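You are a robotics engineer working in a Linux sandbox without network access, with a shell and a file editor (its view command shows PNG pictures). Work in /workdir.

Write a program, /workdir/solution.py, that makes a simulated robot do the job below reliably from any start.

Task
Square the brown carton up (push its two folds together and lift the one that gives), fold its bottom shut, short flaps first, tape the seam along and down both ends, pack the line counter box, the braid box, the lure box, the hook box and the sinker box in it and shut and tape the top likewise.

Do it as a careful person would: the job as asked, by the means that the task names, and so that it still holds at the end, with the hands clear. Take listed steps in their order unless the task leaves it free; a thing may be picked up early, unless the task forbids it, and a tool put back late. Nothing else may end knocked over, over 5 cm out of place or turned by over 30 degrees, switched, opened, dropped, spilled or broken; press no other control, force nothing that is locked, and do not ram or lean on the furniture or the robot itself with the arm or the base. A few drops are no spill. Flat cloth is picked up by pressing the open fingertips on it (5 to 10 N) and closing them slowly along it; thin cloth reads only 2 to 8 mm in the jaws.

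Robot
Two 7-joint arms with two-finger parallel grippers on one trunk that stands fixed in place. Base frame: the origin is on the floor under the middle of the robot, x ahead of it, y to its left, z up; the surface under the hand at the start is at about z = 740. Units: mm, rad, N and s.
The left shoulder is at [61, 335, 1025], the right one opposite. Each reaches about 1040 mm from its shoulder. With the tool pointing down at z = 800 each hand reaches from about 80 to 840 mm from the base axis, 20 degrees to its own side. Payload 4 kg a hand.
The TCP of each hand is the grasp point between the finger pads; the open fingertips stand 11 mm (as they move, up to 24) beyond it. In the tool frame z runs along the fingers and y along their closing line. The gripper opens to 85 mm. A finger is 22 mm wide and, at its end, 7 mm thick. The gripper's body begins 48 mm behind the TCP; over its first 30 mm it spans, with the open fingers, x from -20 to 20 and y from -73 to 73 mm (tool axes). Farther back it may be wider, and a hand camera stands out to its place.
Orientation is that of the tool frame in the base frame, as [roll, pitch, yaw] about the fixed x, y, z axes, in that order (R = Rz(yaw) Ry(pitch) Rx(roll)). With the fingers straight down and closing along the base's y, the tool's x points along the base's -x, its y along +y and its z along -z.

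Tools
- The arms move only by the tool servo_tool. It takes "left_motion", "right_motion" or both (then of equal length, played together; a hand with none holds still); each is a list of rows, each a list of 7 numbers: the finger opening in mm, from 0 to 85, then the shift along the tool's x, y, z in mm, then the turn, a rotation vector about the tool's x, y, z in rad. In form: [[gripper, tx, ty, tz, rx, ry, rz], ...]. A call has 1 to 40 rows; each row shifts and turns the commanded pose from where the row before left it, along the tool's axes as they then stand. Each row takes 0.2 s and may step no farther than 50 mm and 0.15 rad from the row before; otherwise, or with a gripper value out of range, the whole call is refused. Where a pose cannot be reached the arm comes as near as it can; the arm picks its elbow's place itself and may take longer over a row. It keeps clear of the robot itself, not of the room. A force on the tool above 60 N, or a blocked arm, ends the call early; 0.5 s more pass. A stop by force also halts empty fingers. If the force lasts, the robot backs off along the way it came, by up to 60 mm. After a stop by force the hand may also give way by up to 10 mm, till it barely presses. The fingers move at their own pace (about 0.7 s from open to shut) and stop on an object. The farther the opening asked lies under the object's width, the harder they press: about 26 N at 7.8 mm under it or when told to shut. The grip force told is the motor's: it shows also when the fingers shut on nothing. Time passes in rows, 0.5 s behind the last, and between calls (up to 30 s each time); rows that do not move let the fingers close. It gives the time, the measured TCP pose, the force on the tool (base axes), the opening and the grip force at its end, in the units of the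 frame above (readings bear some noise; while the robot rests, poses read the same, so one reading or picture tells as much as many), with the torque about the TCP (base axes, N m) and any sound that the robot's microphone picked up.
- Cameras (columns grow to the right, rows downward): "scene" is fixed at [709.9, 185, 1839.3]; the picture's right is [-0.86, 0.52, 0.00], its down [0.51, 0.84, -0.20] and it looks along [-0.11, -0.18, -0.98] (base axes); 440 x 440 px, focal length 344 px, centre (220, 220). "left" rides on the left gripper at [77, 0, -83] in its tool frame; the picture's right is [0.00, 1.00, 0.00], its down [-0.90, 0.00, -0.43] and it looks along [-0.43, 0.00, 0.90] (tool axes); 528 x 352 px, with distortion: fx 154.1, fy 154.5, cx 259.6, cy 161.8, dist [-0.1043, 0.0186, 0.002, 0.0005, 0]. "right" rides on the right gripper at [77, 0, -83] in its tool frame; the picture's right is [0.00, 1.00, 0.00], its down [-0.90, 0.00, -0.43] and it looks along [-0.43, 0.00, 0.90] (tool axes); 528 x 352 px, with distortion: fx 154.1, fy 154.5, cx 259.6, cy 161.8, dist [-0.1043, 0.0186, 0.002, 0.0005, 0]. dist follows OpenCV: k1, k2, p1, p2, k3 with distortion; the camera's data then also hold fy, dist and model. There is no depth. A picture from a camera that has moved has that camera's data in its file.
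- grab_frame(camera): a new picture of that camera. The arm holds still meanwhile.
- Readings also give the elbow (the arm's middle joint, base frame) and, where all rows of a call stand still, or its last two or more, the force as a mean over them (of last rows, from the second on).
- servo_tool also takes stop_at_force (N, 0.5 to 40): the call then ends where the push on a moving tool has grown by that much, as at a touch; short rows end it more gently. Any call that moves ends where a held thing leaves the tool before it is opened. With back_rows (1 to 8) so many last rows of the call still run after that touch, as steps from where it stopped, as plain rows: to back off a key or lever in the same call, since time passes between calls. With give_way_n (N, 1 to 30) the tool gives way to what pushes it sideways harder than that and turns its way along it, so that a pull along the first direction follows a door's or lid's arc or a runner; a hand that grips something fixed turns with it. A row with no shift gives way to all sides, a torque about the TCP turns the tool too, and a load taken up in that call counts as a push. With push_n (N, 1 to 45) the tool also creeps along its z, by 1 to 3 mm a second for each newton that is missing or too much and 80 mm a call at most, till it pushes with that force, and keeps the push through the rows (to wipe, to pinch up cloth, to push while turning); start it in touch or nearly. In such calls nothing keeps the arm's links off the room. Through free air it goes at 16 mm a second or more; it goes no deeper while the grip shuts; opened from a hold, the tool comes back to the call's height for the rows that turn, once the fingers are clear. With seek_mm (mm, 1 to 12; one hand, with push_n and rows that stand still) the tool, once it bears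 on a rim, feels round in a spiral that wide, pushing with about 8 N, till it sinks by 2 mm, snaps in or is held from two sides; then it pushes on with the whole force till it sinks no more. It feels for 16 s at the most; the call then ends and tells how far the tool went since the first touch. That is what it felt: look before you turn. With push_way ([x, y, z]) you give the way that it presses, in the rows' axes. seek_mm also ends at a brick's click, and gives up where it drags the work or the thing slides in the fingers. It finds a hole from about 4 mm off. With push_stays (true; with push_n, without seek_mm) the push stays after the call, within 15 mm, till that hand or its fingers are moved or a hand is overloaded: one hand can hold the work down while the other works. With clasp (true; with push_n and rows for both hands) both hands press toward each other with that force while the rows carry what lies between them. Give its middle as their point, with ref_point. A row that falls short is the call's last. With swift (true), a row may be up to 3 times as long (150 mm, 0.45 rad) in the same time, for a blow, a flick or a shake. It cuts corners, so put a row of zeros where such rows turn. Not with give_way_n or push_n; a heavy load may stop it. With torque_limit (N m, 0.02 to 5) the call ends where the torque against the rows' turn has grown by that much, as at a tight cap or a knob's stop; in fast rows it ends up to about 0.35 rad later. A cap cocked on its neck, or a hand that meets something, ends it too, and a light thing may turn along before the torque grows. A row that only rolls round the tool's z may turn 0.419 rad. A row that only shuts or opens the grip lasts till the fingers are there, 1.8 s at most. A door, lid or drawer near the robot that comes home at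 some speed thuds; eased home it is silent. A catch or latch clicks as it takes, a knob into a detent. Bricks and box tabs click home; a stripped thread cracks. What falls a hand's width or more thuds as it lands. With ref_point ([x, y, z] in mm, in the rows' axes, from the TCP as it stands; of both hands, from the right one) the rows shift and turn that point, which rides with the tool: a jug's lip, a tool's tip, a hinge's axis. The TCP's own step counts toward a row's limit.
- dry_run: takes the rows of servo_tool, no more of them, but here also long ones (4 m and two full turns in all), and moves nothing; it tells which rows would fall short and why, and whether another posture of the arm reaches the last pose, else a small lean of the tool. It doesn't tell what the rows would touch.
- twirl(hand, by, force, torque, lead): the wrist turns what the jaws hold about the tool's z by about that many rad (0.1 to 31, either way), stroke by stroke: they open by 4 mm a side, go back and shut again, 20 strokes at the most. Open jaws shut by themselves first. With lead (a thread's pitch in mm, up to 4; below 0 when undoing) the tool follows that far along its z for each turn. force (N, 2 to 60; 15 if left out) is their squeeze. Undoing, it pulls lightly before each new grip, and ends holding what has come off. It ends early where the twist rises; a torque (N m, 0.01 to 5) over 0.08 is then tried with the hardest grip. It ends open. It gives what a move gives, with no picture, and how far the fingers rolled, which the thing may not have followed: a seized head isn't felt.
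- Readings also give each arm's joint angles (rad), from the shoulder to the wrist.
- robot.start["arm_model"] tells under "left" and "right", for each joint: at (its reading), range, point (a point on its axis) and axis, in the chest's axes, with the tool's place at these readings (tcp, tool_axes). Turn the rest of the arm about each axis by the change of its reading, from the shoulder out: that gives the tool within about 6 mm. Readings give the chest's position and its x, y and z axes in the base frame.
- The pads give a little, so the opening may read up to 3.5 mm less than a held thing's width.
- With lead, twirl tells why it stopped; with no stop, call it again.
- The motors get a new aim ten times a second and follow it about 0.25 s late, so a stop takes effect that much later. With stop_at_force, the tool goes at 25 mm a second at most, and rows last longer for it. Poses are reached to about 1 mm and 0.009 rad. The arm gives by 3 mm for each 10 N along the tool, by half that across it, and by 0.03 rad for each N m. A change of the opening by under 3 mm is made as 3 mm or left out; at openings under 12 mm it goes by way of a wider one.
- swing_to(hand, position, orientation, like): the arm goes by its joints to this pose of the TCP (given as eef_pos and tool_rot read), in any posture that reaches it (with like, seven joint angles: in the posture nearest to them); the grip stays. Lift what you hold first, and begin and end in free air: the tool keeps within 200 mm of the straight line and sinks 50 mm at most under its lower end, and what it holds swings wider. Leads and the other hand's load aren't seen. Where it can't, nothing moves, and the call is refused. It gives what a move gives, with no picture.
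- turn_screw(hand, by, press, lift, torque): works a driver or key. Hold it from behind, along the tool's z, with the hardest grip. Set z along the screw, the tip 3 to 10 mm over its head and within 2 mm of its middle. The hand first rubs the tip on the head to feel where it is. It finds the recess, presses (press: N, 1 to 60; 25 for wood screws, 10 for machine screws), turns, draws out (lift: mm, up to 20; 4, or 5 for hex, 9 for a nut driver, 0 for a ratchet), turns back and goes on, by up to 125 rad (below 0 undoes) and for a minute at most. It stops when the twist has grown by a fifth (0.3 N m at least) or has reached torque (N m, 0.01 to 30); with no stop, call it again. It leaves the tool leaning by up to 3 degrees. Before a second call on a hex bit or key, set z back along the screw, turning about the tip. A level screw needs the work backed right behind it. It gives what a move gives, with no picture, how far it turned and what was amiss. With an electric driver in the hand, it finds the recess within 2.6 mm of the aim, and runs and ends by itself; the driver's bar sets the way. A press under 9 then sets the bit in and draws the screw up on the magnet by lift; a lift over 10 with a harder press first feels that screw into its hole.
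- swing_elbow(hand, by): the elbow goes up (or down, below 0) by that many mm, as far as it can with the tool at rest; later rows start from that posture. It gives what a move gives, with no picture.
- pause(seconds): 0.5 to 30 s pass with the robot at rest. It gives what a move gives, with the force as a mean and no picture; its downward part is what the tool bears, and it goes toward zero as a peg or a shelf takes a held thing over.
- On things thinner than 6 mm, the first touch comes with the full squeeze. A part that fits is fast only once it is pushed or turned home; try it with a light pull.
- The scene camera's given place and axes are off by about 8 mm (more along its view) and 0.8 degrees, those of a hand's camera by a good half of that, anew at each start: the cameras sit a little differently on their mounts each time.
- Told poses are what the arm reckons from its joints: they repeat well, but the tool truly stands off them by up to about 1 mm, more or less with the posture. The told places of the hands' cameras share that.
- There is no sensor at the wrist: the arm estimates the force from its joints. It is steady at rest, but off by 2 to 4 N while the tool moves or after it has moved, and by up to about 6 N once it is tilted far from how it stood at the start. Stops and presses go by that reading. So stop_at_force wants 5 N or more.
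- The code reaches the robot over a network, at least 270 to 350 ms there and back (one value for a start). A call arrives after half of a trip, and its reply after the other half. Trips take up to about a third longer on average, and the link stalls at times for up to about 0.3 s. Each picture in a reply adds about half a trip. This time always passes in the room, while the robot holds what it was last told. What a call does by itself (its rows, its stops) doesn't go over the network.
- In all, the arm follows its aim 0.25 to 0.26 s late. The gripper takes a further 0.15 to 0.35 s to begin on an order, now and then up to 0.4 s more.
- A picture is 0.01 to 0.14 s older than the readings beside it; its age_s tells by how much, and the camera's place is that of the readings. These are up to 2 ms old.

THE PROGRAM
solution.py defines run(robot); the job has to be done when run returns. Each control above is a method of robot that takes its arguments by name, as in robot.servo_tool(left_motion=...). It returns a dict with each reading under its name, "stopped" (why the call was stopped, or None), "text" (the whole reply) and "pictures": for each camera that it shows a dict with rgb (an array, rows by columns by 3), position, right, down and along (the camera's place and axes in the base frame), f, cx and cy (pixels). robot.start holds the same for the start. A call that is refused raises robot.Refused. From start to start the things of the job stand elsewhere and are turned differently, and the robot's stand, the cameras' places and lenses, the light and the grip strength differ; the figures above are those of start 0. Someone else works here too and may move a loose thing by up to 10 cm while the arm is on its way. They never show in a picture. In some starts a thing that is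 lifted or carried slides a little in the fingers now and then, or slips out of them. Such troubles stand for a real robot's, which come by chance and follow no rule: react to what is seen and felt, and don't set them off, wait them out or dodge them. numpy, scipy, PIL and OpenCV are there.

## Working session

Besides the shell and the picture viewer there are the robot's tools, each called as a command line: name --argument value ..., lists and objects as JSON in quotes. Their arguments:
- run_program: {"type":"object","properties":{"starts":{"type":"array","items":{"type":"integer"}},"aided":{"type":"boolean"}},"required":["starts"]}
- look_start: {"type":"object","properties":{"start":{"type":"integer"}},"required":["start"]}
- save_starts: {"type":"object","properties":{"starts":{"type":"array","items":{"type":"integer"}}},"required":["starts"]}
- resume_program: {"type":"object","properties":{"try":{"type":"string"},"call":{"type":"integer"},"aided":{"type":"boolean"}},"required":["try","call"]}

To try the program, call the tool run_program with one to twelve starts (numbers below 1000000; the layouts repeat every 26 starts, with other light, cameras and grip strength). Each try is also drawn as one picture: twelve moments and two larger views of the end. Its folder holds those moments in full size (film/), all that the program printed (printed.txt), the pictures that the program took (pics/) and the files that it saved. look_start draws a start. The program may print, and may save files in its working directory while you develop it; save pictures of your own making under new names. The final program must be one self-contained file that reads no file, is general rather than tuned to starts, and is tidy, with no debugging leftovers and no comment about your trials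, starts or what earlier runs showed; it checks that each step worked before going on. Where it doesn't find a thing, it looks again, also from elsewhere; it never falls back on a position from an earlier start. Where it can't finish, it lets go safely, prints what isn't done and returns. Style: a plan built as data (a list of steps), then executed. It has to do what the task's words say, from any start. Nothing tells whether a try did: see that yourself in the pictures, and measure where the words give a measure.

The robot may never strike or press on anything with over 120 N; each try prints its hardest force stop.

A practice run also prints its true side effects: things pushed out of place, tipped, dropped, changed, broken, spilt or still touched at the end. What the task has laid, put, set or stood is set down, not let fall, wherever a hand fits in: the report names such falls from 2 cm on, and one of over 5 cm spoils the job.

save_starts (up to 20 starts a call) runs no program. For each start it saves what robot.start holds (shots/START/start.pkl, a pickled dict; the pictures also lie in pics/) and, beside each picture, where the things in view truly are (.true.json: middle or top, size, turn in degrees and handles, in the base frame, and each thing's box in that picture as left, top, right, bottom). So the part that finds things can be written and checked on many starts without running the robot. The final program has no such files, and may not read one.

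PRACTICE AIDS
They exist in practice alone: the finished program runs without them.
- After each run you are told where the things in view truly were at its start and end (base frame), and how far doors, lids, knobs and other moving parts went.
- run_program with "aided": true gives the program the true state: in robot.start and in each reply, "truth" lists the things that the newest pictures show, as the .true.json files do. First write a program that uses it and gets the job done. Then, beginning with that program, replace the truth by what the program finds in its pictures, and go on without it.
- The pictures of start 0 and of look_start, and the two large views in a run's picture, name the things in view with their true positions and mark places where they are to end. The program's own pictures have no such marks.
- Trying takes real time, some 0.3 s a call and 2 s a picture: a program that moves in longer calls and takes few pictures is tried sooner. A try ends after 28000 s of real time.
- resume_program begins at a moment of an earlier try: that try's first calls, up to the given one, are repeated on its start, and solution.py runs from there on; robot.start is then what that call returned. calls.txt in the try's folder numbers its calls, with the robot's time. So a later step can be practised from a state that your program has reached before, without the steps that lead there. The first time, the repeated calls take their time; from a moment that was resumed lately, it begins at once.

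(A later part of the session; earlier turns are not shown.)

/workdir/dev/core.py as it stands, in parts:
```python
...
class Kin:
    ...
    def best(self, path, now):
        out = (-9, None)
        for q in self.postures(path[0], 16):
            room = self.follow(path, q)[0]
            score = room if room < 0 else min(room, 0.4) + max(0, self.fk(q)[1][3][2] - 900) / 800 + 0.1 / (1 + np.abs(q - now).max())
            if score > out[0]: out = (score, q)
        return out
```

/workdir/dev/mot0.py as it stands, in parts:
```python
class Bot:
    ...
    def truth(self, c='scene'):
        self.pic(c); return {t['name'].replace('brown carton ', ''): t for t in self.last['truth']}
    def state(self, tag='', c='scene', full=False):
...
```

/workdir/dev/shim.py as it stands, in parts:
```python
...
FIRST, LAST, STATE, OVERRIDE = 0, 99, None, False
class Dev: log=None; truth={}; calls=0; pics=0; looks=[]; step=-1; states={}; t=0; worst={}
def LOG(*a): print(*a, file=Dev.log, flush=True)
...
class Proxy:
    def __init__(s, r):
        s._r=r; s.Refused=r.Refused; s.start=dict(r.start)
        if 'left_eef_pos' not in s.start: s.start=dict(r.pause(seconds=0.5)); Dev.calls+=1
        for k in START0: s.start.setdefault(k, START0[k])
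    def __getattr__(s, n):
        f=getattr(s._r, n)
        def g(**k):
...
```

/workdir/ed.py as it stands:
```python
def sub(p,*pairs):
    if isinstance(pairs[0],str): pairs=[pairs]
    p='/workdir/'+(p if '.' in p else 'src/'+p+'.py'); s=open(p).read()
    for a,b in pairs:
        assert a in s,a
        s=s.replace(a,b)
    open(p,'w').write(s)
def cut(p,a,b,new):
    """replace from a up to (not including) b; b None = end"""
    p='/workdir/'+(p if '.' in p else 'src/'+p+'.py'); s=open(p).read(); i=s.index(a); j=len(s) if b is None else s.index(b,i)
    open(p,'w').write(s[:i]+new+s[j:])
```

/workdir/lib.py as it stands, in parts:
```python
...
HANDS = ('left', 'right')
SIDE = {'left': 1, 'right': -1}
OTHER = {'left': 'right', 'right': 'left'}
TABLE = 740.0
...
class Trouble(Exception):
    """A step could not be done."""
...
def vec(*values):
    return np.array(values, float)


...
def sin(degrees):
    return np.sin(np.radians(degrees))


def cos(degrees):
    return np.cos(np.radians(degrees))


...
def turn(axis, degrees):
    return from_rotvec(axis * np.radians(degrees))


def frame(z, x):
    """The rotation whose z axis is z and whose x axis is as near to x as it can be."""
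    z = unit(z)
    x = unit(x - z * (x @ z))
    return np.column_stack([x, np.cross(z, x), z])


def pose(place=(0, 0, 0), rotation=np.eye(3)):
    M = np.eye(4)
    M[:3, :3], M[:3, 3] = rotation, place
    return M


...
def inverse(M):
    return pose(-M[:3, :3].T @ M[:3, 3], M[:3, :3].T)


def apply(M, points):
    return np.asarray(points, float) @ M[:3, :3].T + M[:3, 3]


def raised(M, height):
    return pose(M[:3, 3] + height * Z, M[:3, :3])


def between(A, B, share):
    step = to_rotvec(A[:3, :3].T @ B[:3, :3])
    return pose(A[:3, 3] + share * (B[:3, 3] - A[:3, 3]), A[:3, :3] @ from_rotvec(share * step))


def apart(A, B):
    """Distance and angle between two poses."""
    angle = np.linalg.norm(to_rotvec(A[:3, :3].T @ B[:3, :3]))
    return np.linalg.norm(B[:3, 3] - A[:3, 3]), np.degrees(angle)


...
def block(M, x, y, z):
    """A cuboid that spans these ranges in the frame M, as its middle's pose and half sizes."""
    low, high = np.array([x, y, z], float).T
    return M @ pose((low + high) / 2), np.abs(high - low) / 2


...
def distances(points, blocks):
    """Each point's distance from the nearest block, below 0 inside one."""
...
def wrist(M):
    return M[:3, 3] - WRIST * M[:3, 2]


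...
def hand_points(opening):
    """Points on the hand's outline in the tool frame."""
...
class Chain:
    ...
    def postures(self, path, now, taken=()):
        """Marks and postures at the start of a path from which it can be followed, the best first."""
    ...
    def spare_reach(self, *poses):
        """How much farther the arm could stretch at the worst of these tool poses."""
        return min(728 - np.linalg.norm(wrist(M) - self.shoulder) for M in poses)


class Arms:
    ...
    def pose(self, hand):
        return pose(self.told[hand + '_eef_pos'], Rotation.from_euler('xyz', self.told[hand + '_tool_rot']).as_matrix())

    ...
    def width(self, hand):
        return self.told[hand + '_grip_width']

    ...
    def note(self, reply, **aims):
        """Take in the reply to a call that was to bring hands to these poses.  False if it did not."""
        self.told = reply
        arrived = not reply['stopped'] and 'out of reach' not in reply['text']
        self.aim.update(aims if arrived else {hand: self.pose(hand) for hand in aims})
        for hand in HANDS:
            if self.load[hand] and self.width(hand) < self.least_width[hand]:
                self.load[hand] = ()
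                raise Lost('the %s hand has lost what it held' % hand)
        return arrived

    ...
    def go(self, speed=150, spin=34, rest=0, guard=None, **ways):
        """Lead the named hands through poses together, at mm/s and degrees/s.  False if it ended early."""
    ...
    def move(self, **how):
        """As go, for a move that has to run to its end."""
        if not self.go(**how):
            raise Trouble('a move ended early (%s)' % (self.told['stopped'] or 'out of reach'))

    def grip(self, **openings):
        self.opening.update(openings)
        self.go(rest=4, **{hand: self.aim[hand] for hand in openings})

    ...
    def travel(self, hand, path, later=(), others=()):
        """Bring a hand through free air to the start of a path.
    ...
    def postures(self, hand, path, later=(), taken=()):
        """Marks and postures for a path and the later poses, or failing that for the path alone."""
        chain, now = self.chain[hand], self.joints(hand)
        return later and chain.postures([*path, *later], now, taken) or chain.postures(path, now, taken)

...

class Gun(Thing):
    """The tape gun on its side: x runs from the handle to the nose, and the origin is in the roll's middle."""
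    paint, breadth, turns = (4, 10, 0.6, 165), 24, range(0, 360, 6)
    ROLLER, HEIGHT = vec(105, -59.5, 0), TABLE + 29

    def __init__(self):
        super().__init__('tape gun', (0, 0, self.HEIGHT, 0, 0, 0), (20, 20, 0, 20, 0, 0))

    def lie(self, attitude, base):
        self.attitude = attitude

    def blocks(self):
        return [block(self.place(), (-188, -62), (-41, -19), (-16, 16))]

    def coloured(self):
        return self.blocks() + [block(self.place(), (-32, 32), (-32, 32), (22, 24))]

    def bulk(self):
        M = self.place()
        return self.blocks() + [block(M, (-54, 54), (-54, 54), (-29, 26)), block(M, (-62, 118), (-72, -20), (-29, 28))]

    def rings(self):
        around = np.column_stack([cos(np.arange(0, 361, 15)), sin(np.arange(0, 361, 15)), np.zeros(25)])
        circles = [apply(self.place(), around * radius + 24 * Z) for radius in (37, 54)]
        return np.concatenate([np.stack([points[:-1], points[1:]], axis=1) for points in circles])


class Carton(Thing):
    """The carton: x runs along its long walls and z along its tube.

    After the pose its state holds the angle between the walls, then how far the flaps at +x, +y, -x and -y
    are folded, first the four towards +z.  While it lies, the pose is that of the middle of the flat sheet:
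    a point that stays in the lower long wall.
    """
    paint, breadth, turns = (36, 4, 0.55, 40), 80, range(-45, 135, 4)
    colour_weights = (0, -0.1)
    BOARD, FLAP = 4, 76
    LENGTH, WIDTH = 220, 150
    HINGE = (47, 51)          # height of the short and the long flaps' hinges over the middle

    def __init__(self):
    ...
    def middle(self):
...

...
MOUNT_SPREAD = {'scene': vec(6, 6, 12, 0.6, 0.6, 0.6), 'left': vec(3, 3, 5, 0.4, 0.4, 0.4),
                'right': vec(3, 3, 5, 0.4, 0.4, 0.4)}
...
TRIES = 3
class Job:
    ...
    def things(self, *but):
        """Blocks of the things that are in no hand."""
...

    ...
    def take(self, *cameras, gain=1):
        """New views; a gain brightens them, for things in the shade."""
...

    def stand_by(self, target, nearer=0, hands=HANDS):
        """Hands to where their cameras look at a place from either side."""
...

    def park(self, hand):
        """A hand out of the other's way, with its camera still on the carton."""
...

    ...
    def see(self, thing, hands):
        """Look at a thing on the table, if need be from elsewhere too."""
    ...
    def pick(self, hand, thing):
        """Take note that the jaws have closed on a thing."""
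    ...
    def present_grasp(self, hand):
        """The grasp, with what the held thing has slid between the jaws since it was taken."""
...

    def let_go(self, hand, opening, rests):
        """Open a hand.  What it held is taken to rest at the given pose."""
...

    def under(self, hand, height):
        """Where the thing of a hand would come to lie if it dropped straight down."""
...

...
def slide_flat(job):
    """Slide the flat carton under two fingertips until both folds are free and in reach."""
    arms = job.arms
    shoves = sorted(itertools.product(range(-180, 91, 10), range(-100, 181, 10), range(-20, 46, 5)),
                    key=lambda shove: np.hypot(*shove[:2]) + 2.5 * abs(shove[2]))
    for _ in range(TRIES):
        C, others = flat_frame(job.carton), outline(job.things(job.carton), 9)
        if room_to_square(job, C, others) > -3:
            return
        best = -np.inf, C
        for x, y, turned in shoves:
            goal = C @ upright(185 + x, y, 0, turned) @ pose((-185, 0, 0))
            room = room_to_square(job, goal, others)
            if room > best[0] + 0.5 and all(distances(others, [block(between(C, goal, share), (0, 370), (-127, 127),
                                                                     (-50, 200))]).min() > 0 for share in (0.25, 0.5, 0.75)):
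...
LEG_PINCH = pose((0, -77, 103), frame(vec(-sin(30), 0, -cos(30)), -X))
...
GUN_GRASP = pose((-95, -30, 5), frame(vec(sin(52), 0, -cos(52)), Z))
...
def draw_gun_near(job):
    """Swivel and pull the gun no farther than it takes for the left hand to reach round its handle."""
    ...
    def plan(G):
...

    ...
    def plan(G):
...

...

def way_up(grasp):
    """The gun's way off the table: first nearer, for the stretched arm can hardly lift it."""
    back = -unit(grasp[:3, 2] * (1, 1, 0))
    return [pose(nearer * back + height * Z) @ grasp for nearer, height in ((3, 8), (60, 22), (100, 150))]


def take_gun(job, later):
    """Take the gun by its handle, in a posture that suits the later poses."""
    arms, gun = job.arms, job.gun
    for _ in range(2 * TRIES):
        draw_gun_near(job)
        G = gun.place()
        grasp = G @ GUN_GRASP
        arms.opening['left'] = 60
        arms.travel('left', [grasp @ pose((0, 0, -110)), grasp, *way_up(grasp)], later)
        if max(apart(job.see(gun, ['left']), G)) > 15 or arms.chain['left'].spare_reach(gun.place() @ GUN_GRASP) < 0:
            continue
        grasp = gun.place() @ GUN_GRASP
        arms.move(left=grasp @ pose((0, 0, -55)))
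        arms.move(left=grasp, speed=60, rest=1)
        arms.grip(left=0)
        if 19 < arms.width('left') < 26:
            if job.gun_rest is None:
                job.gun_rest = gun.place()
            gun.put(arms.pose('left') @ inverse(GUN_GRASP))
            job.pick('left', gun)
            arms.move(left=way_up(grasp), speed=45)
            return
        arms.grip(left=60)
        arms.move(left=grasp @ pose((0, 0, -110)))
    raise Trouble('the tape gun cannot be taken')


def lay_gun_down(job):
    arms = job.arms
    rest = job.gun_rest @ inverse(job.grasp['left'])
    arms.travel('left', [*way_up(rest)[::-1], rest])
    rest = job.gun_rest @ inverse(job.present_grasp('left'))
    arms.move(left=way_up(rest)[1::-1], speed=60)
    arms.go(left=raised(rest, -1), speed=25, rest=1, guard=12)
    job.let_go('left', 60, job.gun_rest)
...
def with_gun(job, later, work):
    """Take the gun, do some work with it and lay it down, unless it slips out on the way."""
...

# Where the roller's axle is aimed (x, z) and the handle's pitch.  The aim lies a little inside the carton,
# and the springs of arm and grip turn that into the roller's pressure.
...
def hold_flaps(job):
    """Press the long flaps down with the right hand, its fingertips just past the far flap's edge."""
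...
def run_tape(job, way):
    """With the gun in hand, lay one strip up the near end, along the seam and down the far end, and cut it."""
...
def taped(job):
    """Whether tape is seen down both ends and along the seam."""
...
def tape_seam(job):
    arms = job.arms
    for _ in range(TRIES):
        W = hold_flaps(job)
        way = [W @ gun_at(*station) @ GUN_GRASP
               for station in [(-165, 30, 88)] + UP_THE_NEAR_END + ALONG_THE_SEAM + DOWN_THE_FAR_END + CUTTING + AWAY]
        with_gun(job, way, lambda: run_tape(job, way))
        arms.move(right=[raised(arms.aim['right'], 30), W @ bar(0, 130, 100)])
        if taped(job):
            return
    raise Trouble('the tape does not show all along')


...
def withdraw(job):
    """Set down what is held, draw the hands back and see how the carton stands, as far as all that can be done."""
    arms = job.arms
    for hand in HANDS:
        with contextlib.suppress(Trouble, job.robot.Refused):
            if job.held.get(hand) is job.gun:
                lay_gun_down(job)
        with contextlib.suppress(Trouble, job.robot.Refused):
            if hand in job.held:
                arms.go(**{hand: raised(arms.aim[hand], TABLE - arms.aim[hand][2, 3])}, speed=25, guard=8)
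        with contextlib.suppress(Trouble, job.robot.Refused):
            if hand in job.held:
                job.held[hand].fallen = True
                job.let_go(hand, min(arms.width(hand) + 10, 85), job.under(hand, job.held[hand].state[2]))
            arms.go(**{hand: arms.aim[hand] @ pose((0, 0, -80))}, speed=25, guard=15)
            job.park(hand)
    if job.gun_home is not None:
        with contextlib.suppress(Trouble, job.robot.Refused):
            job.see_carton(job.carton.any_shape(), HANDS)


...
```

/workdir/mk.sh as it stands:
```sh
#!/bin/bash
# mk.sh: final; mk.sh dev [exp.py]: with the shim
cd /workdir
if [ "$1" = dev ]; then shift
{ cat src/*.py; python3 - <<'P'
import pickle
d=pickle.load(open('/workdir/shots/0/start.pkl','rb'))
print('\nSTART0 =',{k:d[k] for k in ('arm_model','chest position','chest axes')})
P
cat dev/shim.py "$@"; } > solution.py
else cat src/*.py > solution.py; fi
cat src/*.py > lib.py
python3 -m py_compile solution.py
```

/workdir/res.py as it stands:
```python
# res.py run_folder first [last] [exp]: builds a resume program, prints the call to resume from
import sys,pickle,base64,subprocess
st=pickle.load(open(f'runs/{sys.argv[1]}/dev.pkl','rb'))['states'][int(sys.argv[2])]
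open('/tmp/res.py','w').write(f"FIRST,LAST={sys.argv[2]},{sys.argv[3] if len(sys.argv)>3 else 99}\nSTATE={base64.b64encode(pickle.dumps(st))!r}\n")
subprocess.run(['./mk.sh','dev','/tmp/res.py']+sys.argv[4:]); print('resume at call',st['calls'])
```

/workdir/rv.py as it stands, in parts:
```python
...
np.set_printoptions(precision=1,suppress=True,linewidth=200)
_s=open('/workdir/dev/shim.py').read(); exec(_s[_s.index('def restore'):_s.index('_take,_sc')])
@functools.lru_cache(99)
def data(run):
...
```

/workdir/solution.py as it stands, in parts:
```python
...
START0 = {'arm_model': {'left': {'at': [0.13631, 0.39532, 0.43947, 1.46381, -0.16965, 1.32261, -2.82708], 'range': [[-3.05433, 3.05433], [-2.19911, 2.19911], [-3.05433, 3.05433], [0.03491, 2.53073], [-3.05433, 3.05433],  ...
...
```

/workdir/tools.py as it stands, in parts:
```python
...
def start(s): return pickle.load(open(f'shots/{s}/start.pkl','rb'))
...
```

```bash
cd /workdir && python - <<'E'
from ed import *
cut('30_things','class Gun(Thing):','class Carton(Thing):','''class Gun(Thing):
    """The tape gun: x runs from the handle to the nose, z along the roll's axle, and the origin is in the roll's middle.

    It belongs on its side, with z up.  Where it lies otherwise, its state gives the place of the handle's middle.
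    """
    paint, breadth, turns, attitudes = (4, 10, 0.6, 165), 24, range(0, 360, 6), 4
    ROLLER, HANDLE, HEIGHT = vec(105, -59.5, 0), vec(-125, -30, 0), TABLE + 29
    LIES = [(0, 0, 29), (90, 6, 18), (180, 0, 27), (270, 22, 35)]      # rolled by, nose raised by, height

    def __init__(self):
        super().__init__('tape gun', (0, 0, self.HEIGHT, 0, 0, 0), (20, 20, 0, 20, 0, 0))

    def lie(self, attitude, base):
        self.attitude, self.state[2] = attitude, base + self.LIES[attitude][2]

    def place(self):
        rolled, nose, _ = self.LIES[self.attitude]
        return super().place() @ pose(rotation=turn(Y, -nose) @ turn(X, rolled)) @ pose(-self.HANDLE * bool(rolled))

    def put(self, M):
        self.attitude = 0
        super().put(M)

    def hold(self, M):
        self.attitude = 0
        super().hold(M)

    def blocks(self):
        return [block(self.place(), (-188, -62), (-41, -19), (-16, 16))]

    def coloured(self):
        return self.blocks() + [block(self.place(), (-32, 32), (-32, 32), (22, 24))] * (self.attitude == 0)

    def bulk(self):
        M = self.place()
        return self.blocks() + [block(M, (-54, 54), (-54, 54), (-29, 26)), block(M, (-62, 118), (-72, -20), (-29, 28))]

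    def rings(self):
        around = np.column_stack([cos(np.arange(0, 361, 15)), sin(np.arange(0, 361, 15)), np.zeros(25)])
        circles = [apply(self.place(), around * radius + 24 * Z) for radius in (37, 54)]
        return np.concatenate([np.stack([points[:-1], points[1:]], axis=1) for points in circles])


''')
cut('70_shut','def way_up(grasp):',"# Where the roller's axle",'''def way_up(grasp):
    """The gun's way off the table: first nearer, for the stretched arm can hardly lift it."""
    back = -grasp[:3, 2] * (1, 1, 0) / sin(52)
    return [pose(nearer * back + height * Z) @ grasp for nearer, height in ((3, 8), (60, 22), (100, 150))]


def lift_gun(job, hold, later=()):
    """Lift the gun by this hold on its handle; False if it was not where it had been seen or the jaws did not get it."""
    arms, gun = job.arms, job.gun
    G = gun.place()
    arms.opening['left'] = 60
    arms.travel('left', [backed(G @ hold, 110), G @ hold, *way_up(G @ hold)], later)
    if max(apart(job.see(gun, ['left']), G)) > 15 or arms.chain['left'].spare_reach(gun.place() @ hold) < 0:
        return False
    grasp = gun.place() @ hold
    arms.move(left=backed(grasp, 55))
    if arms.go(left=grasp, speed=60, rest=1, guard=15 if gun.fallen else None):
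        arms.grip(left=0)
        if abs(arms.width('left') - np.abs(hold[:3, 1]) @ (0, 22, 32)) < 3.5:
            if job.gun_rest is None:
                job.gun_rest = gun.place()
            gun.hold(arms.pose('left') @ inverse(hold))
            job.pick('left', gun)
            arms.move(left=way_up(grasp), speed=45)
            return True
        arms.grip(left=60)
    arms.move(left=backed(grasp, 110))
    return False


def take_gun(job, later):
    """Take the gun by its handle, in a posture that suits the later poses."""
    for _ in range(2 * TRIES):
        draw_gun_near(job)
        if lift_gun(job, GUN_GRASP, later):
            return
    raise Trouble('the tape gun cannot be taken')


def lay_gun_down(job):
    arms = job.arms
    rest = job.gun_rest @ inverse(job.grasp['left'])
    arms.travel('left', [*way_up(rest)[::-1], rest])
    rest = job.gun_rest @ inverse(job.present_grasp('left'))
    arms.move(left=way_up(rest)[1::-1], speed=60)
    arms.go(left=raised(rest, -1), speed=25, rest=1, guard=12)
    job.let_go('left', 60, job.gun_rest)
    arms.move(left=backed(arms.aim['left'], 110))
    job.see(job.gun, ['left'])


def hold_from_above(job):
    """The best hold for the left hand on the handle of the fallen gun."""
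    gun = job.gun
    G, up = gun.place(), turn(X, -90 * gun.attitude) @ Z
    around = job.things(gun) + job.room()[1:] + gun.bulk()[1:]

    def room(hold):
        path = [backed(G @ hold, 110), G @ hold, *way_up(G @ hold)]
        return min(*(distances(apply(M, hand_points(60)), around).min() for M in (path[1], backed(path[1], 40))), 3,
                   job.arms.chain['left'].spare_reach(*path))

    return max((pose(vec(x, -30, 0) + 5 * up, frame(sin(lean) * X - cos(lean) * up, np.sign(lean) * (X + up)))
                for lean in (52, 40, 25, 10, -5, -20) for x in (-95, -115)), key=room)


def regrip_gun(job):
    """Pass the gun to the right hand, which takes it by the roll, and take it back by the proper grasp."""
    arms, gun, first = job.arms, job.gun, inverse(job.grasp['left'])
    ways = []
    for yaw, rolled, onwards in itertools.product((-110, -90, -70, -50), range(0, 360, 30), (0, 35, 70)):
        G = pose((600, 40, 1150), turn(Z, yaw) @ turn(X, rolled))
        on_roll = G @ pose(rotation=turn(Z, -onwards)) @ pose(42 * Y, frame(-Y, X))
        paths = [(hand, [backed(M, 90), M]) for hand, M in (('left', G @ first), ('right', on_roll), ('left', G @ GUN_GRASP))]
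        if distances(apply(on_roll, hand_points(85)), [block(G @ first, (-56, 99), (-73, 73), (-350, -45))]).min() > 15:
            ways.append((sum(np.linalg.norm(wrist(path[1]) - (400, 330 * SIDE[hand], 1260)) ** 2 for hand, path in paths), G, paths))
    ways.sort(key=lambda way: way[0])
    G, paths = next((way[1:] for way in ways[:12] if all(arms.postures(*path) for path in way[2])), ways[0][1:])
    arms.travel('left', paths[0][1][1:], others=paths[1][1])
    for hand, path in paths[1:]:
        giver = OTHER[hand]
        arms.opening[hand] = 85
        arms.travel(hand, path)
        arms.move(**{hand: path[1]}, speed=25, rest=1, guard=15)
        arms.grip(**{hand: 0})
        if arms.width(hand) < 19:
            raise Trouble('the %s hand does not get the tape gun' % hand)
        job.let_go(giver, 85, G)
        gun.hold(G)
        job.pick(hand, gun)
        arms.move(**{giver: backed(arms.aim[giver], 90)}, speed=80)
    job.park('right')


@contextlib.contextmanager
def minding_the_gun(job):
    """End some work where the gun slips out of the hand, and take note of its fall."""
    try:
        yield
    except Lost:
        for hand in list(job.held):
            job.let_go(hand, 60, job.under(hand, Gun.HEIGHT))
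        job.gun.fallen = True


def restore_gun(job):
    """If the gun has fallen, pick it up as it lies and lay it back where it lay."""
    for _ in range(2 * TRIES):
        if not job.gun.fallen:
            return
        job.park('right')
        job.see(job.gun, HANDS)
        hold = hold_from_above(job)
        with minding_the_gun(job):
            if lift_gun(job, hold):
                if max(apart(hold, GUN_GRASP)) > 1:
                    regrip_gun(job)
                lay_gun_down(job)
    if job.gun.fallen:
        raise Trouble('the tape gun cannot be picked up')


''')
sub('70_shut',('''        W = hold_flaps(job)
        way =''','''        restore_gun(job)
        W = hold_flaps(job)
        way ='''),
('''        with_gun(job, way, lambda: run_tape(job, way))
''','''        with minding_the_gun(job):
            take_gun(job, way)
            run_tape(job, way)
            lay_gun_down(job)
'''),
('''        if taped(job):
            return
''','''        if taped(job):
            return
'''),
('''    for _ in range(TRIES):
        if abs(plan(job.gun.place())[1]) < 22:''','''    restore_gun(job)
    for _ in range(TRIES):
        if abs(plan(job.gun.place())[1]) < 22:'''))
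sub('10_geometry','''def between(A, B, share):''','''def backed(M, length):
    """A tool pose drawn back along the fingers."""
    return M @ pose(-length * Z)


def between(A, B, share):''')
sub('90_plan',('''    for hand in HANDS:
        with contextlib.suppress(Trouble, job.robot.Refused):
            if job.held.get(hand) is job.gun:
                lay_gun_down(job)
''','''    with contextlib.suppress(Trouble, job.robot.Refused):
        if job.held.get('left') is job.gun:
            lay_gun_down(job)
    for hand in HANDS:
'''),('arms.aim[hand] @ pose((0, 0, -80))','backed(arms.aim[hand], 80)'))
E
grep -n "pose((0, 0, -[0-9]*))" src/*.py
```

```text
src/60_square.py:37:               415 - left.spare_reach(C @ pose((126, 0, 79), turn(X, -90)) @ LEG_PINCH @ pose((0, 0, -60))),
src/60_square.py:183:        arms.travel('left', [K @ LEG_PINCH @ pose((0, 0, -70)), K @ LEG_PINCH, *carried, W @ LEG_PINCH])
src/60_square.py:201:        arms.move(left=arms.aim['left'] @ pose((0, 0, -60)), rest=1)
```

```bash
cd /workdir && python - <<'E'
from ed import *
sub('70_shut',('''    for _ in range(TRIES):
        restore_gun(job)
        W = hold_flaps(job)
''','''    restore_gun(job)
    for _ in range(TRIES):
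        W = hold_flaps(job)
'''),('''        if taped(job):
''','''        restore_gun(job)
        if taped(job):
'''),('''    restore_gun(job)
    for _ in range(TRIES):
        if abs(plan(job.gun.place())[1]) < 22:''','''    for _ in range(TRIES):
        if abs(plan(job.gun.place())[1]) < 22:'''))
sub('60_square',('C @ pose((126, 0, 79), turn(X, -90)) @ LEG_PINCH @ pose((0, 0, -60)))','backed(C @ pose((126, 0, 79), turn(X, -90)) @ LEG_PINCH, 60))'),
('K @ LEG_PINCH @ pose((0, 0, -70))','backed(K @ LEG_PINCH, 70)'),("arms.aim['left'] @ pose((0, 0, -60))","backed(arms.aim['left'], 60)"))
E
grep -n "restore_gun\|with_gun" src/*.py
cat > dev/drop.py <<'E'

def gun_truth(gun):
    t=Dev.truth['red tape gun']; c,h=np.array(t['centre']),np.array(t['handles'][0]); best=None
    for att in range(4):
        g=Gun(); g.lie(att,TABLE); g.state[3]=t['yaw']
        g.state[:2]+=(h-apply(g.place(),Gun.HANDLE))[:2]
        e=np.linalg.norm(apply(g.place(),[Gun.HANDLE,(-31.6,-12.9,0)])-[h,c])
        if best is None or e<best[0]: best=e,att,g.state.copy()
    return best,t
_sight2=Job.sight
def sight2(job,thing,views):
    ok=_sight2(job,thing,views)
    if thing is job.gun and thing.fallen and 'red tape gun' in Dev.truth:
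        (e,att,state),t=gun_truth(thing); LOG('  gun truth att',att,'fit %.0f'%e,state[:4],t)
        if GUN_OVERRIDE and e<15 and (not ok or att!=thing.attitude or np.abs((state-thing.state)[:2]).max()>9):
            thing.attitude,thing.state,thing.anchor=att,state,np.eye(4); ok=True; LOG('  OVERRIDE')
    return ok
Job.sight=sight2; GUN_OVERRIDE=True
def drop(job,x,y,z,yaw,rolled,pitch=0):
    take_gun(job,())
    M=pose((x,y,z),turn(Z,yaw)@turn(Y,pitch)@turn(X,rolled))@GUN_GRASP
    job.arms.travel('left',[raised(M,100),M]); job.arms.move(left=M,speed=60,rest=2)
    job.let_go('left',85,job.under('left',Gun.HEIGHT)); job.gun.fallen=True
    job.arms.move(left=[backed(M,60),raised(backed(M,60),150)])
    job.stand_by(vec(x,y,TABLE)); job.take()
    restore_gun(job)
def extra(job):
    job.park('right')
    for d in DROPS:
        LOG('==== 50 drop',d); drop(job,*d)
E
python - <<'E'
from rv import *
for r in ('053_start124','053_start105','053_start126'):
    D,P=data(r); j=pickle.loads(D['states'][5]['job']); print(r,j['carton']['state'][:4],j['gun']['state'][:4],D['states'][5]['calls'])
E
```

```text
src/70_shut.py:318:def restore_gun(job):
src/70_shut.py:411:    restore_gun(job)
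src/70_shut.py:421:        restore_gun(job)
053_start124 [579.3  96.7 866.   95.1] [994.6  72.8 769.  318. ] 92
053_start105 [621.1  79.4 866.   90.1] [1047.    61.6  769.   323.4] 108
053_start126 [608.7 101.7 866.   94.9] [940.7 274.8 769.  308.9] 109
```

```bash
cd /workdir && echo "DROPS=[(800,200,835,-70,90,10),(800,200,800,-60,270,0),(800,200,878,-70,125,35)]" > /tmp/d.py && python res.py 053_start124 5 4 dev/drop.py /tmp/d.py
```

```text
resume at call 92
```

resume_program --try "053_start124" --call 92 --aided true

```text
start 124: the program crashed; ended at 226 s after 0 calls; force stops 0; side effects: none; picture: runs/054_start124/film.png
truly, at the start (base frame, mm): line counter box middle [509.0, -200.0, 760.0], turned -169.0 degrees; brown carton inside top [631.0, 177.0, 818.0], turned -128.0 degrees; braid box middle [463.0, -115.0, 758.0], turned -142.0 degrees; lure box middle [400.0, -64.0, 754.0], turned -141.0 degrees; hook box middle [308.0, -52.0, 752.0], turned -41.0 degrees; sinker box middle [326.0, 43.0, 754.0], turned -110.0 degrees; brown carton left bottom flap middle [621.0, 229.0, 748.0], turned to 0.0 degrees (shut 90.0, open 0.0); brown carton front bottom flap middle [596.0, 204.0, 742.0], turned to 0.0 degrees (shut 90.0, open 0.0); brown carton back top flap middle [646.0, -23.0, 751.0], turned to 0.0 degrees (shut 90.0, open 0.0); brown carton back wall middle [575.0, 31.0, 751.0], turned to 178.0 degrees (shut 90.0, open 0.0); brown carton back bottom flap middle [505.0, 85.0, 751.0], turned to 0.0 degrees (shut 90.0, open 0.0); brown carton left wall middle [688.0, 178.0, 748.0], turned to 2.0 degrees (shut 90.0, open 0.0); carton leaflet middle [787.0, -250.0, 825.0], turned -142.0 degrees; brown carton front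 top flap middle [737.0, 96.0, 742.0], turned to 0.0 degrees (shut 90.0, open 0.0); brown carton left top flap middle [755.0, 126.0, 748.0], turned to 0.0 degrees (shut 90.0, open 0.0)
truly, at the end (base frame, mm): brown carton middle [502.0, 97.0, 866.0], turned -85.0 degrees; line counter box middle [509.0, -200.0, 760.0], turned -169.0 degrees; brown carton inside top [579.0, 104.0, 911.0], turned -85.0 degrees; braid box middle [463.0, -115.0, 758.0], turned -142.0 degrees; lure box middle [400.0, -64.0, 754.0], turned -141.0 degrees; hook box middle [308.0, -52.0, 752.0], turned -41.0 degrees; sinker box middle [326.0, 43.0, 754.0], turned -110.0 degrees; brown carton left bottom flap middle [570.0, 210.0, 951.0], turned to -0.0 degrees (shut 90.0, open 0.0); brown carton right bottom flap middle [589.0, -13.0, 951.0], turned to -0.0 degrees (shut 90.0, open 0.0); brown carton left wall middle [570.0, 210.0, 866.0], turned to 86.0 degrees (shut 90.0, open 0.0); brown carton right wall middle [589.0, -13.0, 866.0], turned to 86.0 degrees (shut 90.0, open 0.0); brown carton front bottom flap middle [503.0, 97.0, 955.0], turned to 0.1 degrees (shut 90.0, open 0.0); brown carton left top flap middle [570.0, 210.0, 782.0], turned to -0.0 degrees (shut 90.0, open 0.0); brown carton back bottom flap middle [656.0, 100.0, 955.0], turned to -0.2 degrees (shut 90.0, open 0.0); brown carton right top flap middle [589.0, -13.0, 782.0], turned to -0.0 degrees (shut 90.0, open 0.0); brown carton back wall middle [656.0, 100.0, 866.0], turned to 94.0 degrees (shut 90.0, open 0.0)
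truly, parts that move: brown carton left bottom flap turns from 90 (shut) to 0 (open) degrees: 0 at the start, 0 to 0 on the way, -0 at the end; brown carton front bottom flap turns from 90 (shut) to 0 (open) degrees: 0 at the start, 0 to 0.1 on the way, 0.1 at the end; brown carton back top flap turns from 90 (shut) to 0 (open) degrees: 0 at the start, 0 to 0 on the way, 0 at the end; brown carton back wall turns from 90 (shut) to 0 (open) degrees: 178 at the start, 45 to 178 on the way, 94 at the end; brown carton back bottom flap turns from 90 (shut) to 0 (open) degrees: 0 at the start, -2.5 to 0 on the way, -0.2 at the end; brown carton left wall turns from 90 (shut) to 0 (open) degrees: 2 at the start, 2 to 135 on the way, 86 at the end; brown carton front top flap turns from 90 (shut) to 0 (open) degrees: 0 at the start, 0 to 0.1 on the way, 0.1 at the end; brown carton left top flap turns from 90 (shut) to 0 (open) degrees: 0 at the start, 0 to 0 on the way, -0 at the end
Traceback (most recent call last):
  File "solution.py", line 2316, in run
    Dev.log=open('log.txt','w'); job=Job(Proxy(robot)); Dev.job=job
                                     ~~~^^^^^^^^^^^^^^
  File "solution.py", line 970, in __init__
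    self.casts = {camera: colour_cast(robot.start['pictures'][camera]) for camera in MOUNT_SPREAD}
                                      ~~~~~~~~~~~~~~~~~~~~~~~^^^^^^^^
KeyError: 'scene'
```

```bash
cd /workdir && python - <<'E'
from ed import *
sub('dev/shim.py',"        for k in START0: s.start.setdefault(k, START0[k])\n","        for k in START0: s.start.setdefault(k, START0[k])\n        if STATE: s.start['pictures']={c:dict(rgb=np.full((20,20,3),99,np.uint8)) for c in MOUNT_SPREAD}\n")
E
python res.py 053_start124 5 4 dev/drop.py /tmp/d.py
```

```text
resume at call 92
```

resume_program --try "053_start124" --call 92 --aided true

```text
start 124: the program ran to its end; ended at 374 s after 59 calls; force stops 0; side effects: pc gun is still touched; picture: runs/055_start124/film.png
truly, at the start (base frame, mm): line counter box middle [509.0, -200.0, 760.0], turned -169.0 degrees; brown carton inside top [631.0, 177.0, 818.0], turned -128.0 degrees; braid box middle [463.0, -115.0, 758.0], turned -142.0 degrees; lure box middle [400.0, -64.0, 754.0], turned -141.0 degrees; hook box middle [308.0, -52.0, 752.0], turned -41.0 degrees; sinker box middle [326.0, 43.0, 754.0], turned -110.0 degrees; brown carton left bottom flap middle [621.0, 229.0, 748.0], turned to 0.0 degrees (shut 90.0, open 0.0); brown carton front bottom flap middle [596.0, 204.0, 742.0], turned to 0.0 degrees (shut 90.0, open 0.0); brown carton back top flap middle [646.0, -23.0, 751.0], turned to 0.0 degrees (shut 90.0, open 0.0); brown carton back wall middle [575.0, 31.0, 751.0], turned to 178.0 degrees (shut 90.0, open 0.0); brown carton back bottom flap middle [505.0, 85.0, 751.0], turned to 0.0 degrees (shut 90.0, open 0.0); brown carton left wall middle [688.0, 178.0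, 748.0], turned to 2.0 degrees (shut 90.0, open 0.0); carton leaflet middle [787.0, -250.0, 825.0], turned -142.0 degrees; brown carton front top flap middle [737.0, 96.0, 742.0], turned to 0.0 degrees (shut 90.0, open 0.0); brown carton left top flap middle [755.0, 126.0, 748.0], turned to 0.0 degrees (shut 90.0, open 0.0)
truly, at the end (base frame, mm): brown carton middle [502.0, 97.0, 866.0], turned -85.0 degrees; line counter box middle [509.0, -200.0, 760.0], turned -169.0 degrees; brown carton inside top [579.0, 104.0, 911.0], turned -85.0 degrees; braid box middle [463.0, -115.0, 758.0], turned -142.0 degrees; lure box middle [400.0, -64.0, 754.0], turned -141.0 degrees; hook box middle [308.0, -52.0, 752.0], turned -41.0 degrees; sinker box middle [326.0, 43.0, 754.0], turned -110.0 degrees; red tape gun middle [890.0, 150.0, 1181.0], turned -43.0 degrees; brown carton back bottom flap middle [656.0, 100.0, 955.0], turned to -0.2 degrees (shut 90.0, open 0.0); brown carton left bottom flap middle [570.0, 210.0, 951.0], turned to -0.0 degrees (shut 90.0, open 0.0); brown carton back wall middle [656.0, 100.0, 866.0], turned to 94.0 degrees (shut 90.0, open 0.0); brown carton right bottom flap middle [589.0, -13.0, 951.0], turned to -0.0 degrees (shut 90.0, open 0.0); brown carton front bottom flap middle [503.0, 97.0, 955.0], turned to 0.1 degrees (shut 90.0, open 0.0); brown carton left wall middle [570.0, 210.0, 866.0], turned to 86.0 degrees (shut 90.0, open 0.0); brown carton right wall middle [589.0, -13.0, 866.0], turned to 86.0 degrees (shut 90.0, open 0.0)
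truly, parts that move: brown carton left bottom flap turns from 90 (shut) to 0 (open) degrees: 0 at the start, 0 to 0 on the way, -0 at the end; brown carton front bottom flap turns from 90 (shut) to 0 (open) degrees: 0 at the start, 0 to 0.1 on the way, 0.1 at the end; brown carton back top flap turns from 90 (shut) to 0 (open) degrees: 0 at the start, 0 to 0 on the way, 0 at the end; brown carton back wall turns from 90 (shut) to 0 (open) degrees: 178 at the start, 94 to 178 on the way, 94 at the end; brown carton back bottom flap turns from 90 (shut) to 0 (open) degrees: 0 at the start, -0.2 to 0 on the way, -0.2 at the end; brown carton left wall turns from 90 (shut) to 0 (open) degrees: 2 at the start, 2 to 86 on the way, 86 at the end; brown carton front top flap turns from 90 (shut) to 0 (open) degrees: 0 at the start, 0 to 0.1 on the way, 0.1 at the end; brown carton left top flap turns from 90 (shut) to 0 (open) degrees: 0 at the start, 0 to 0 on the way, -0 at the end
FAILED step -1 NoWay('the left arm finds no way to [ 757.  285.  930.]')
```

```bash
cd /workdir && grep -v "dry row" runs/055_start124/log.txt | sed 's/ q\[[^]]*\]//g' | cut -c1-260 | head -60
```

```text
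94 228s servo park R 370 -426 1021 F 1 0 0 g54.3  
==== 50 drop (800, 200, 835, -70, 90, 10)
96 234s servo lift_gun L 839 173 841 F -2 -2 3 g59.9  
  SEE tape gun #0  0s a67 35 [ 995.    73.6  317.9] err [ 4.8 -2.2  0.  -1.1  0. ]
99 236s servo lift_gun L 872 145 807 F -3 -2 2 g59.9  
100 238s servo lift_gun L 903 116 773 F -2 -2 1 g59.9  
101 241s servo lift_gun L 903 116 773 F -2 -2 3 g22.7  
  SEE held #1 tape gun [ 1.  -4.2  4.1 -1.9 -0.1 -0.8] 73 5 None
103 247s servo lift_gun L 830 183 924 F -1 -1 -2 g22.7  
105 253s servo drop L 762 292 923 F -3 -2 -2 g22.7  
106 256s servo drop L 761 292 823 F -2 -3 -2 g22.7  
107 259s servo let_go L 761 292 823 F -1 -3 3 g85.1  
108 262s servo drop L 711 323 981 F -2 -4 3 g85.1  
110 266s servo drop L 672 497 958 F -1 0 1 g85.1  
112 270s servo drop R 672 -98 958 F 1 1 -1 g54.3  
117 275s servo park R 373 -425 1020 F -0 -0 -0 g54.3  
  SEE tape gun att0 #3  28s a73 33 [ 873.1  259.1  312.3] err [ 5.2 -1.1  0.  -1.7  0. ]
  gun truth att 0 fit 1 [872.4 266.9 769.  -46. ] {'name': 'red tape gun', 'centre': [841.0, 280.0, 769.0], 'size': [307.0, 125.0, 58.0], 'yaw': -46.0, 'tilt': 0, 'foot_top_z': [740.0, 798.0], 'handles': [[764.0, 336.0, 769.0]]}
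122 307s servo lift_gun L 729 374 843 F -3 -0 2 g60.5  
  SEE tape gun att2 #4  16s a70 74 [ 768.6  329.1  133.5] err [ -8.2  -1.4   2.  179.5   0. ]
  gun truth att 0 fit 1 [872.4 266.9 769.  -46. ] {'name': 'red tape gun', 'centre': [841.0, 280.0, 769.0], 'size': [307.0, 125.0, 58.0], 'yaw': -46.0, 'tilt': 0, 'foot_top_z': [740.0, 798.0], 'handles': [[764.0, 336.0, 769.0]]}
  OVERRIDE
125 325s servo lift_gun L 754 347 809 F -2 -0 2 g60.5  
126 328s servo lift_gun L 784 315 774 F -2 -0 2 g60.5  
127 331s servo lift_gun L 784 315 775 F -3 -0 4 g22.1  
  SEE held #5 tape gun [ 5.1 -4.4  2.  -2.1 -0.  -1. ] 72 5 None
129 337s servo lift_gun L 715 387 926 F -2 -0 -3 g22.1  
131 340s servo lay_gun_down L 830 182 924 F -3 -1 -2 g22.1  
  SEE held #6 tape gun [ 4.7 -4.   2.5 -2.   0.1 -0.9] 70 3 None
133 345s servo lay_gun_down L 901 118 782 F -2 0 -3 g22.1  
134 347s servo lay_gun_down L 904 115 775 F -2 -1 -1 g22.1  
135 350s servo let_go L 903 115 773 F -2 -2 2 g60.5  
136 351s servo lay_gun_down L 839 173 841 F -3 -1 2 g60.5  
  SEE tape gun #7  0s a68 33 [996.4  67.1 -43. ] err [ 5.  -1.6  0.  -1.   0. ]
==== 50 drop (800, 200, 800, -60, 270, 0)
140 354s servo lift_gun L 842 170 842 F -2 -1 2 g60.5  
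  SEE tape gun #8  0s a67 31 [996.2  67.4 -42.9] err [ 4.7 -1.7  0.  -0.9  0. ]
143 357s servo lift_gun L 874 140 809 F -2 -1 3 g60.5  
144 359s servo lift_gun L 905 110 774 F -2 -2 0 g60.5  
145 361s servo lift_gun L 905 110 774 F -2 -1 1 g22.1  
  SEE held #9 tape gun [ 1.4 -4.1  2.5 -1.8 -0.  -0.8] 73 5 None
147 368s servo lift_gun L 833 178 926 F -3 0 -3 g22.1  
149 370s servo drop L 832 178 1052 F -2 -2 -5 g22.1  
151 373s servo drop L 833 179 1184 F -2 -1 -4 g22.1  
Traceback (most recent call last):
  File "solution.py", line 2328, in run
    extra(job); print('done',Dev.step)
    ~~~~~^^^^^
  File "solution.py", line 2363, in extra
    LOG('==== 50 drop',d); drop(job,*d)
                           ~~~~^^^^^^^^
  File "solution.py", line 2355, in drop
    job.arms.travel('left',[raised(M,100),M]); job.arms.move(left=M,speed=60,rest=2)
    ~~~~~~~~~~~~~~~^^^^^^^^^^^^^^^^^^^^^^^^^^
  File "solution.py", line 449, in travel
    raise NoWay('the %s arm finds no way to %s' % (hand, path[0][:3, 3].round()))
<run_path>.NoWay: the left arm finds no way to [ 757.  285.  930.]
```

```bash
cd /workdir && python - <<'E'
from ed import *
cut('dev/drop.py','def drop(job','def extra(job)','''def drop(job,x,y,yaw,att):
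    global GUN_GRASP
    take_gun(job,()); up=turn(X,-90*att)@Z; proper=GUN_GRASP
    GUN_GRASP=hold=pose(vec(-95,-30,0)+5*up,frame(sin(35)*X-cos(35)*up,X+up)); regrip_gun(job); GUN_GRASP=proper
    g=Gun(); g.lie(att,TABLE); g.state[[0,1,3]]=x,y,yaw; M=g.place()@hold
    job.arms.travel('left',[raised(M,100),M]); job.arms.move(left=raised(M,20),speed=60); job.arms.go(left=M,speed=25,rest=2,guard=6)
    job.let_go('left',60,job.under('left',Gun.HEIGHT)); job.gun.fallen=True
    job.arms.move(left=[backed(job.arms.aim['left'],60),raised(backed(M,60),150)])
    job.stand_by(vec(x,y,TABLE)); job.take()
    restore_gun(job)
''')
E
echo "DROPS=[(770,290,-50,1),(770,290,-80,2),(760,290,-30,3)]" > /tmp/d.py && python res.py 053_start124 5 4 dev/drop.py /tmp/d.py
```

```text
resume at call 92
```

resume_program --try "053_start124" --call 92 --aided true

```text
start 124: the program ran to its end; ended at 484 s after 101 calls; force stops 1, the hardest at 79 N; side effects: pc carton front bottom is still touched; pc gun is still touched; picture: runs/056_start124/film.png
truly, at the start (base frame, mm): line counter box middle [509.0, -200.0, 760.0], turned -169.0 degrees; brown carton inside top [631.0, 177.0, 818.0], turned -128.0 degrees; braid box middle [463.0, -115.0, 758.0], turned -142.0 degrees; lure box middle [400.0, -64.0, 754.0], turned -141.0 degrees; hook box middle [308.0, -52.0, 752.0], turned -41.0 degrees; sinker box middle [326.0, 43.0, 754.0], turned -110.0 degrees; brown carton left bottom flap middle [621.0, 229.0, 748.0], turned to 0.0 degrees (shut 90.0, open 0.0); brown carton front bottom flap middle [596.0, 204.0, 742.0], turned to 0.0 degrees (shut 90.0, open 0.0); brown carton back top flap middle [646.0, -23.0, 751.0], turned to 0.0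 degrees (shut 90.0, open 0.0); brown carton back wall middle [575.0, 31.0, 751.0], turned to 178.0 degrees (shut 90.0, open 0.0); brown carton back bottom flap middle [505.0, 85.0, 751.0], turned to 0.0 degrees (shut 90.0, open 0.0); brown carton left wall middle [688.0, 178.0, 748.0], turned to 2.0 degrees (shut 90.0, open 0.0); carton leaflet middle [787.0, -250.0, 825.0], turned -142.0 degrees; brown carton front top flap middle [737.0, 96.0, 742.0], turned to 0.0 degrees (shut 90.0, open 0.0); brown carton left top flap middle [755.0, 126.0, 748.0], turned to 0.0 degrees (shut 90.0, open 0.0)
truly, at the end (base frame, mm): brown carton middle [479.0, 144.0, 865.0], turned -99.0 degrees; line counter box middle [509.0, -200.0, 760.0], turned -169.0 degrees; brown carton inside top [549.0, 133.0, 919.0], turned -99.0 degrees; braid box middle [463.0, -115.0, 758.0], turned -142.0 degrees; lure box middle [400.0, -64.0, 754.0], turned -141.0 degrees; hook box middle [308.0, -52.0, 752.0], turned -41.0 degrees; sinker box middle [326.0, 43.0, 754.0], turned -110.0 degrees; red tape gun middle [588.0, 76.0, 1148.0], turned -50.0 degrees; brown carton front bottom flap middle [470.0, 146.0, 954.0], turned to 2.1 degrees (shut 90.0, open 0.0); brown carton left bottom flap middle [562.0, 244.0, 959.0], turned to 0.5 degrees (shut 90.0, open 0.0); brown carton back bottom flap middle [619.0, 122.0, 972.0], turned to -0.2 degrees (shut 90.0, open 0.0); brown carton right bottom flap middle [527.0, 24.0, 959.0], turned to -0.0 degrees (shut 90.0, open 0.0); brown carton left wall middle [572.0, 243.0, 875.0], turned to 89.9 degrees (shut 90.0, open 0.0); brown carton back wall middle [630.0, 121.0, 884.0], turned to 90.1 degrees (shut 90.0, open 0.0); brown carton right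 wall middle [537.0, 22.0, 875.0], turned to 89.9 degrees (shut 90.0, open 0.0); brown carton left top flap middle [582.0, 241.0, 790.0], turned to 1.1 degrees (shut 90.0, open 0.0)
truly, parts that move: brown carton left bottom flap turns from 90 (shut) to 0 (open) degrees: 0 at the start, 0 to 0.5 on the way, 0.5 at the end; brown carton front bottom flap turns from 90 (shut) to 0 (open) degrees: 0 at the start, 0 to 2.1 on the way, 2.1 at the end; brown carton back top flap turns from 90 (shut) to 0 (open) degrees: 0 at the start, 0 to 0 on the way, 0 at the end; brown carton back wall turns from 90 (shut) to 0 (open) degrees: 178 at the start, 90.1 to 178 on the way, 90.1 at the end; brown carton back bottom flap turns from 90 (shut) to 0 (open) degrees: 0 at the start, -0.2 to 0 on the way, -0.2 at the end; brown carton left wall turns from 90 (shut) to 0 (open) degrees: 2 at the start, 2 to 89.9 on the way, 89.9 at the end; brown carton front top flap turns from 90 (shut) to 0 (open) degrees: 0 at the start, 0 to 0.1 on the way, 0.1 at the end; brown carton left top flap turns from 90 (shut) to 0 (open) degrees: 0 at the start, 0 to 1.1 on the way, 1.1 at the end
FAILED step -1 Trouble('a move ended early (stopped in row 6 (left hand): the force on the tool passed its limit at 79 N (the readings are from after the stop); the commanded pose is now the measured one)')
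```

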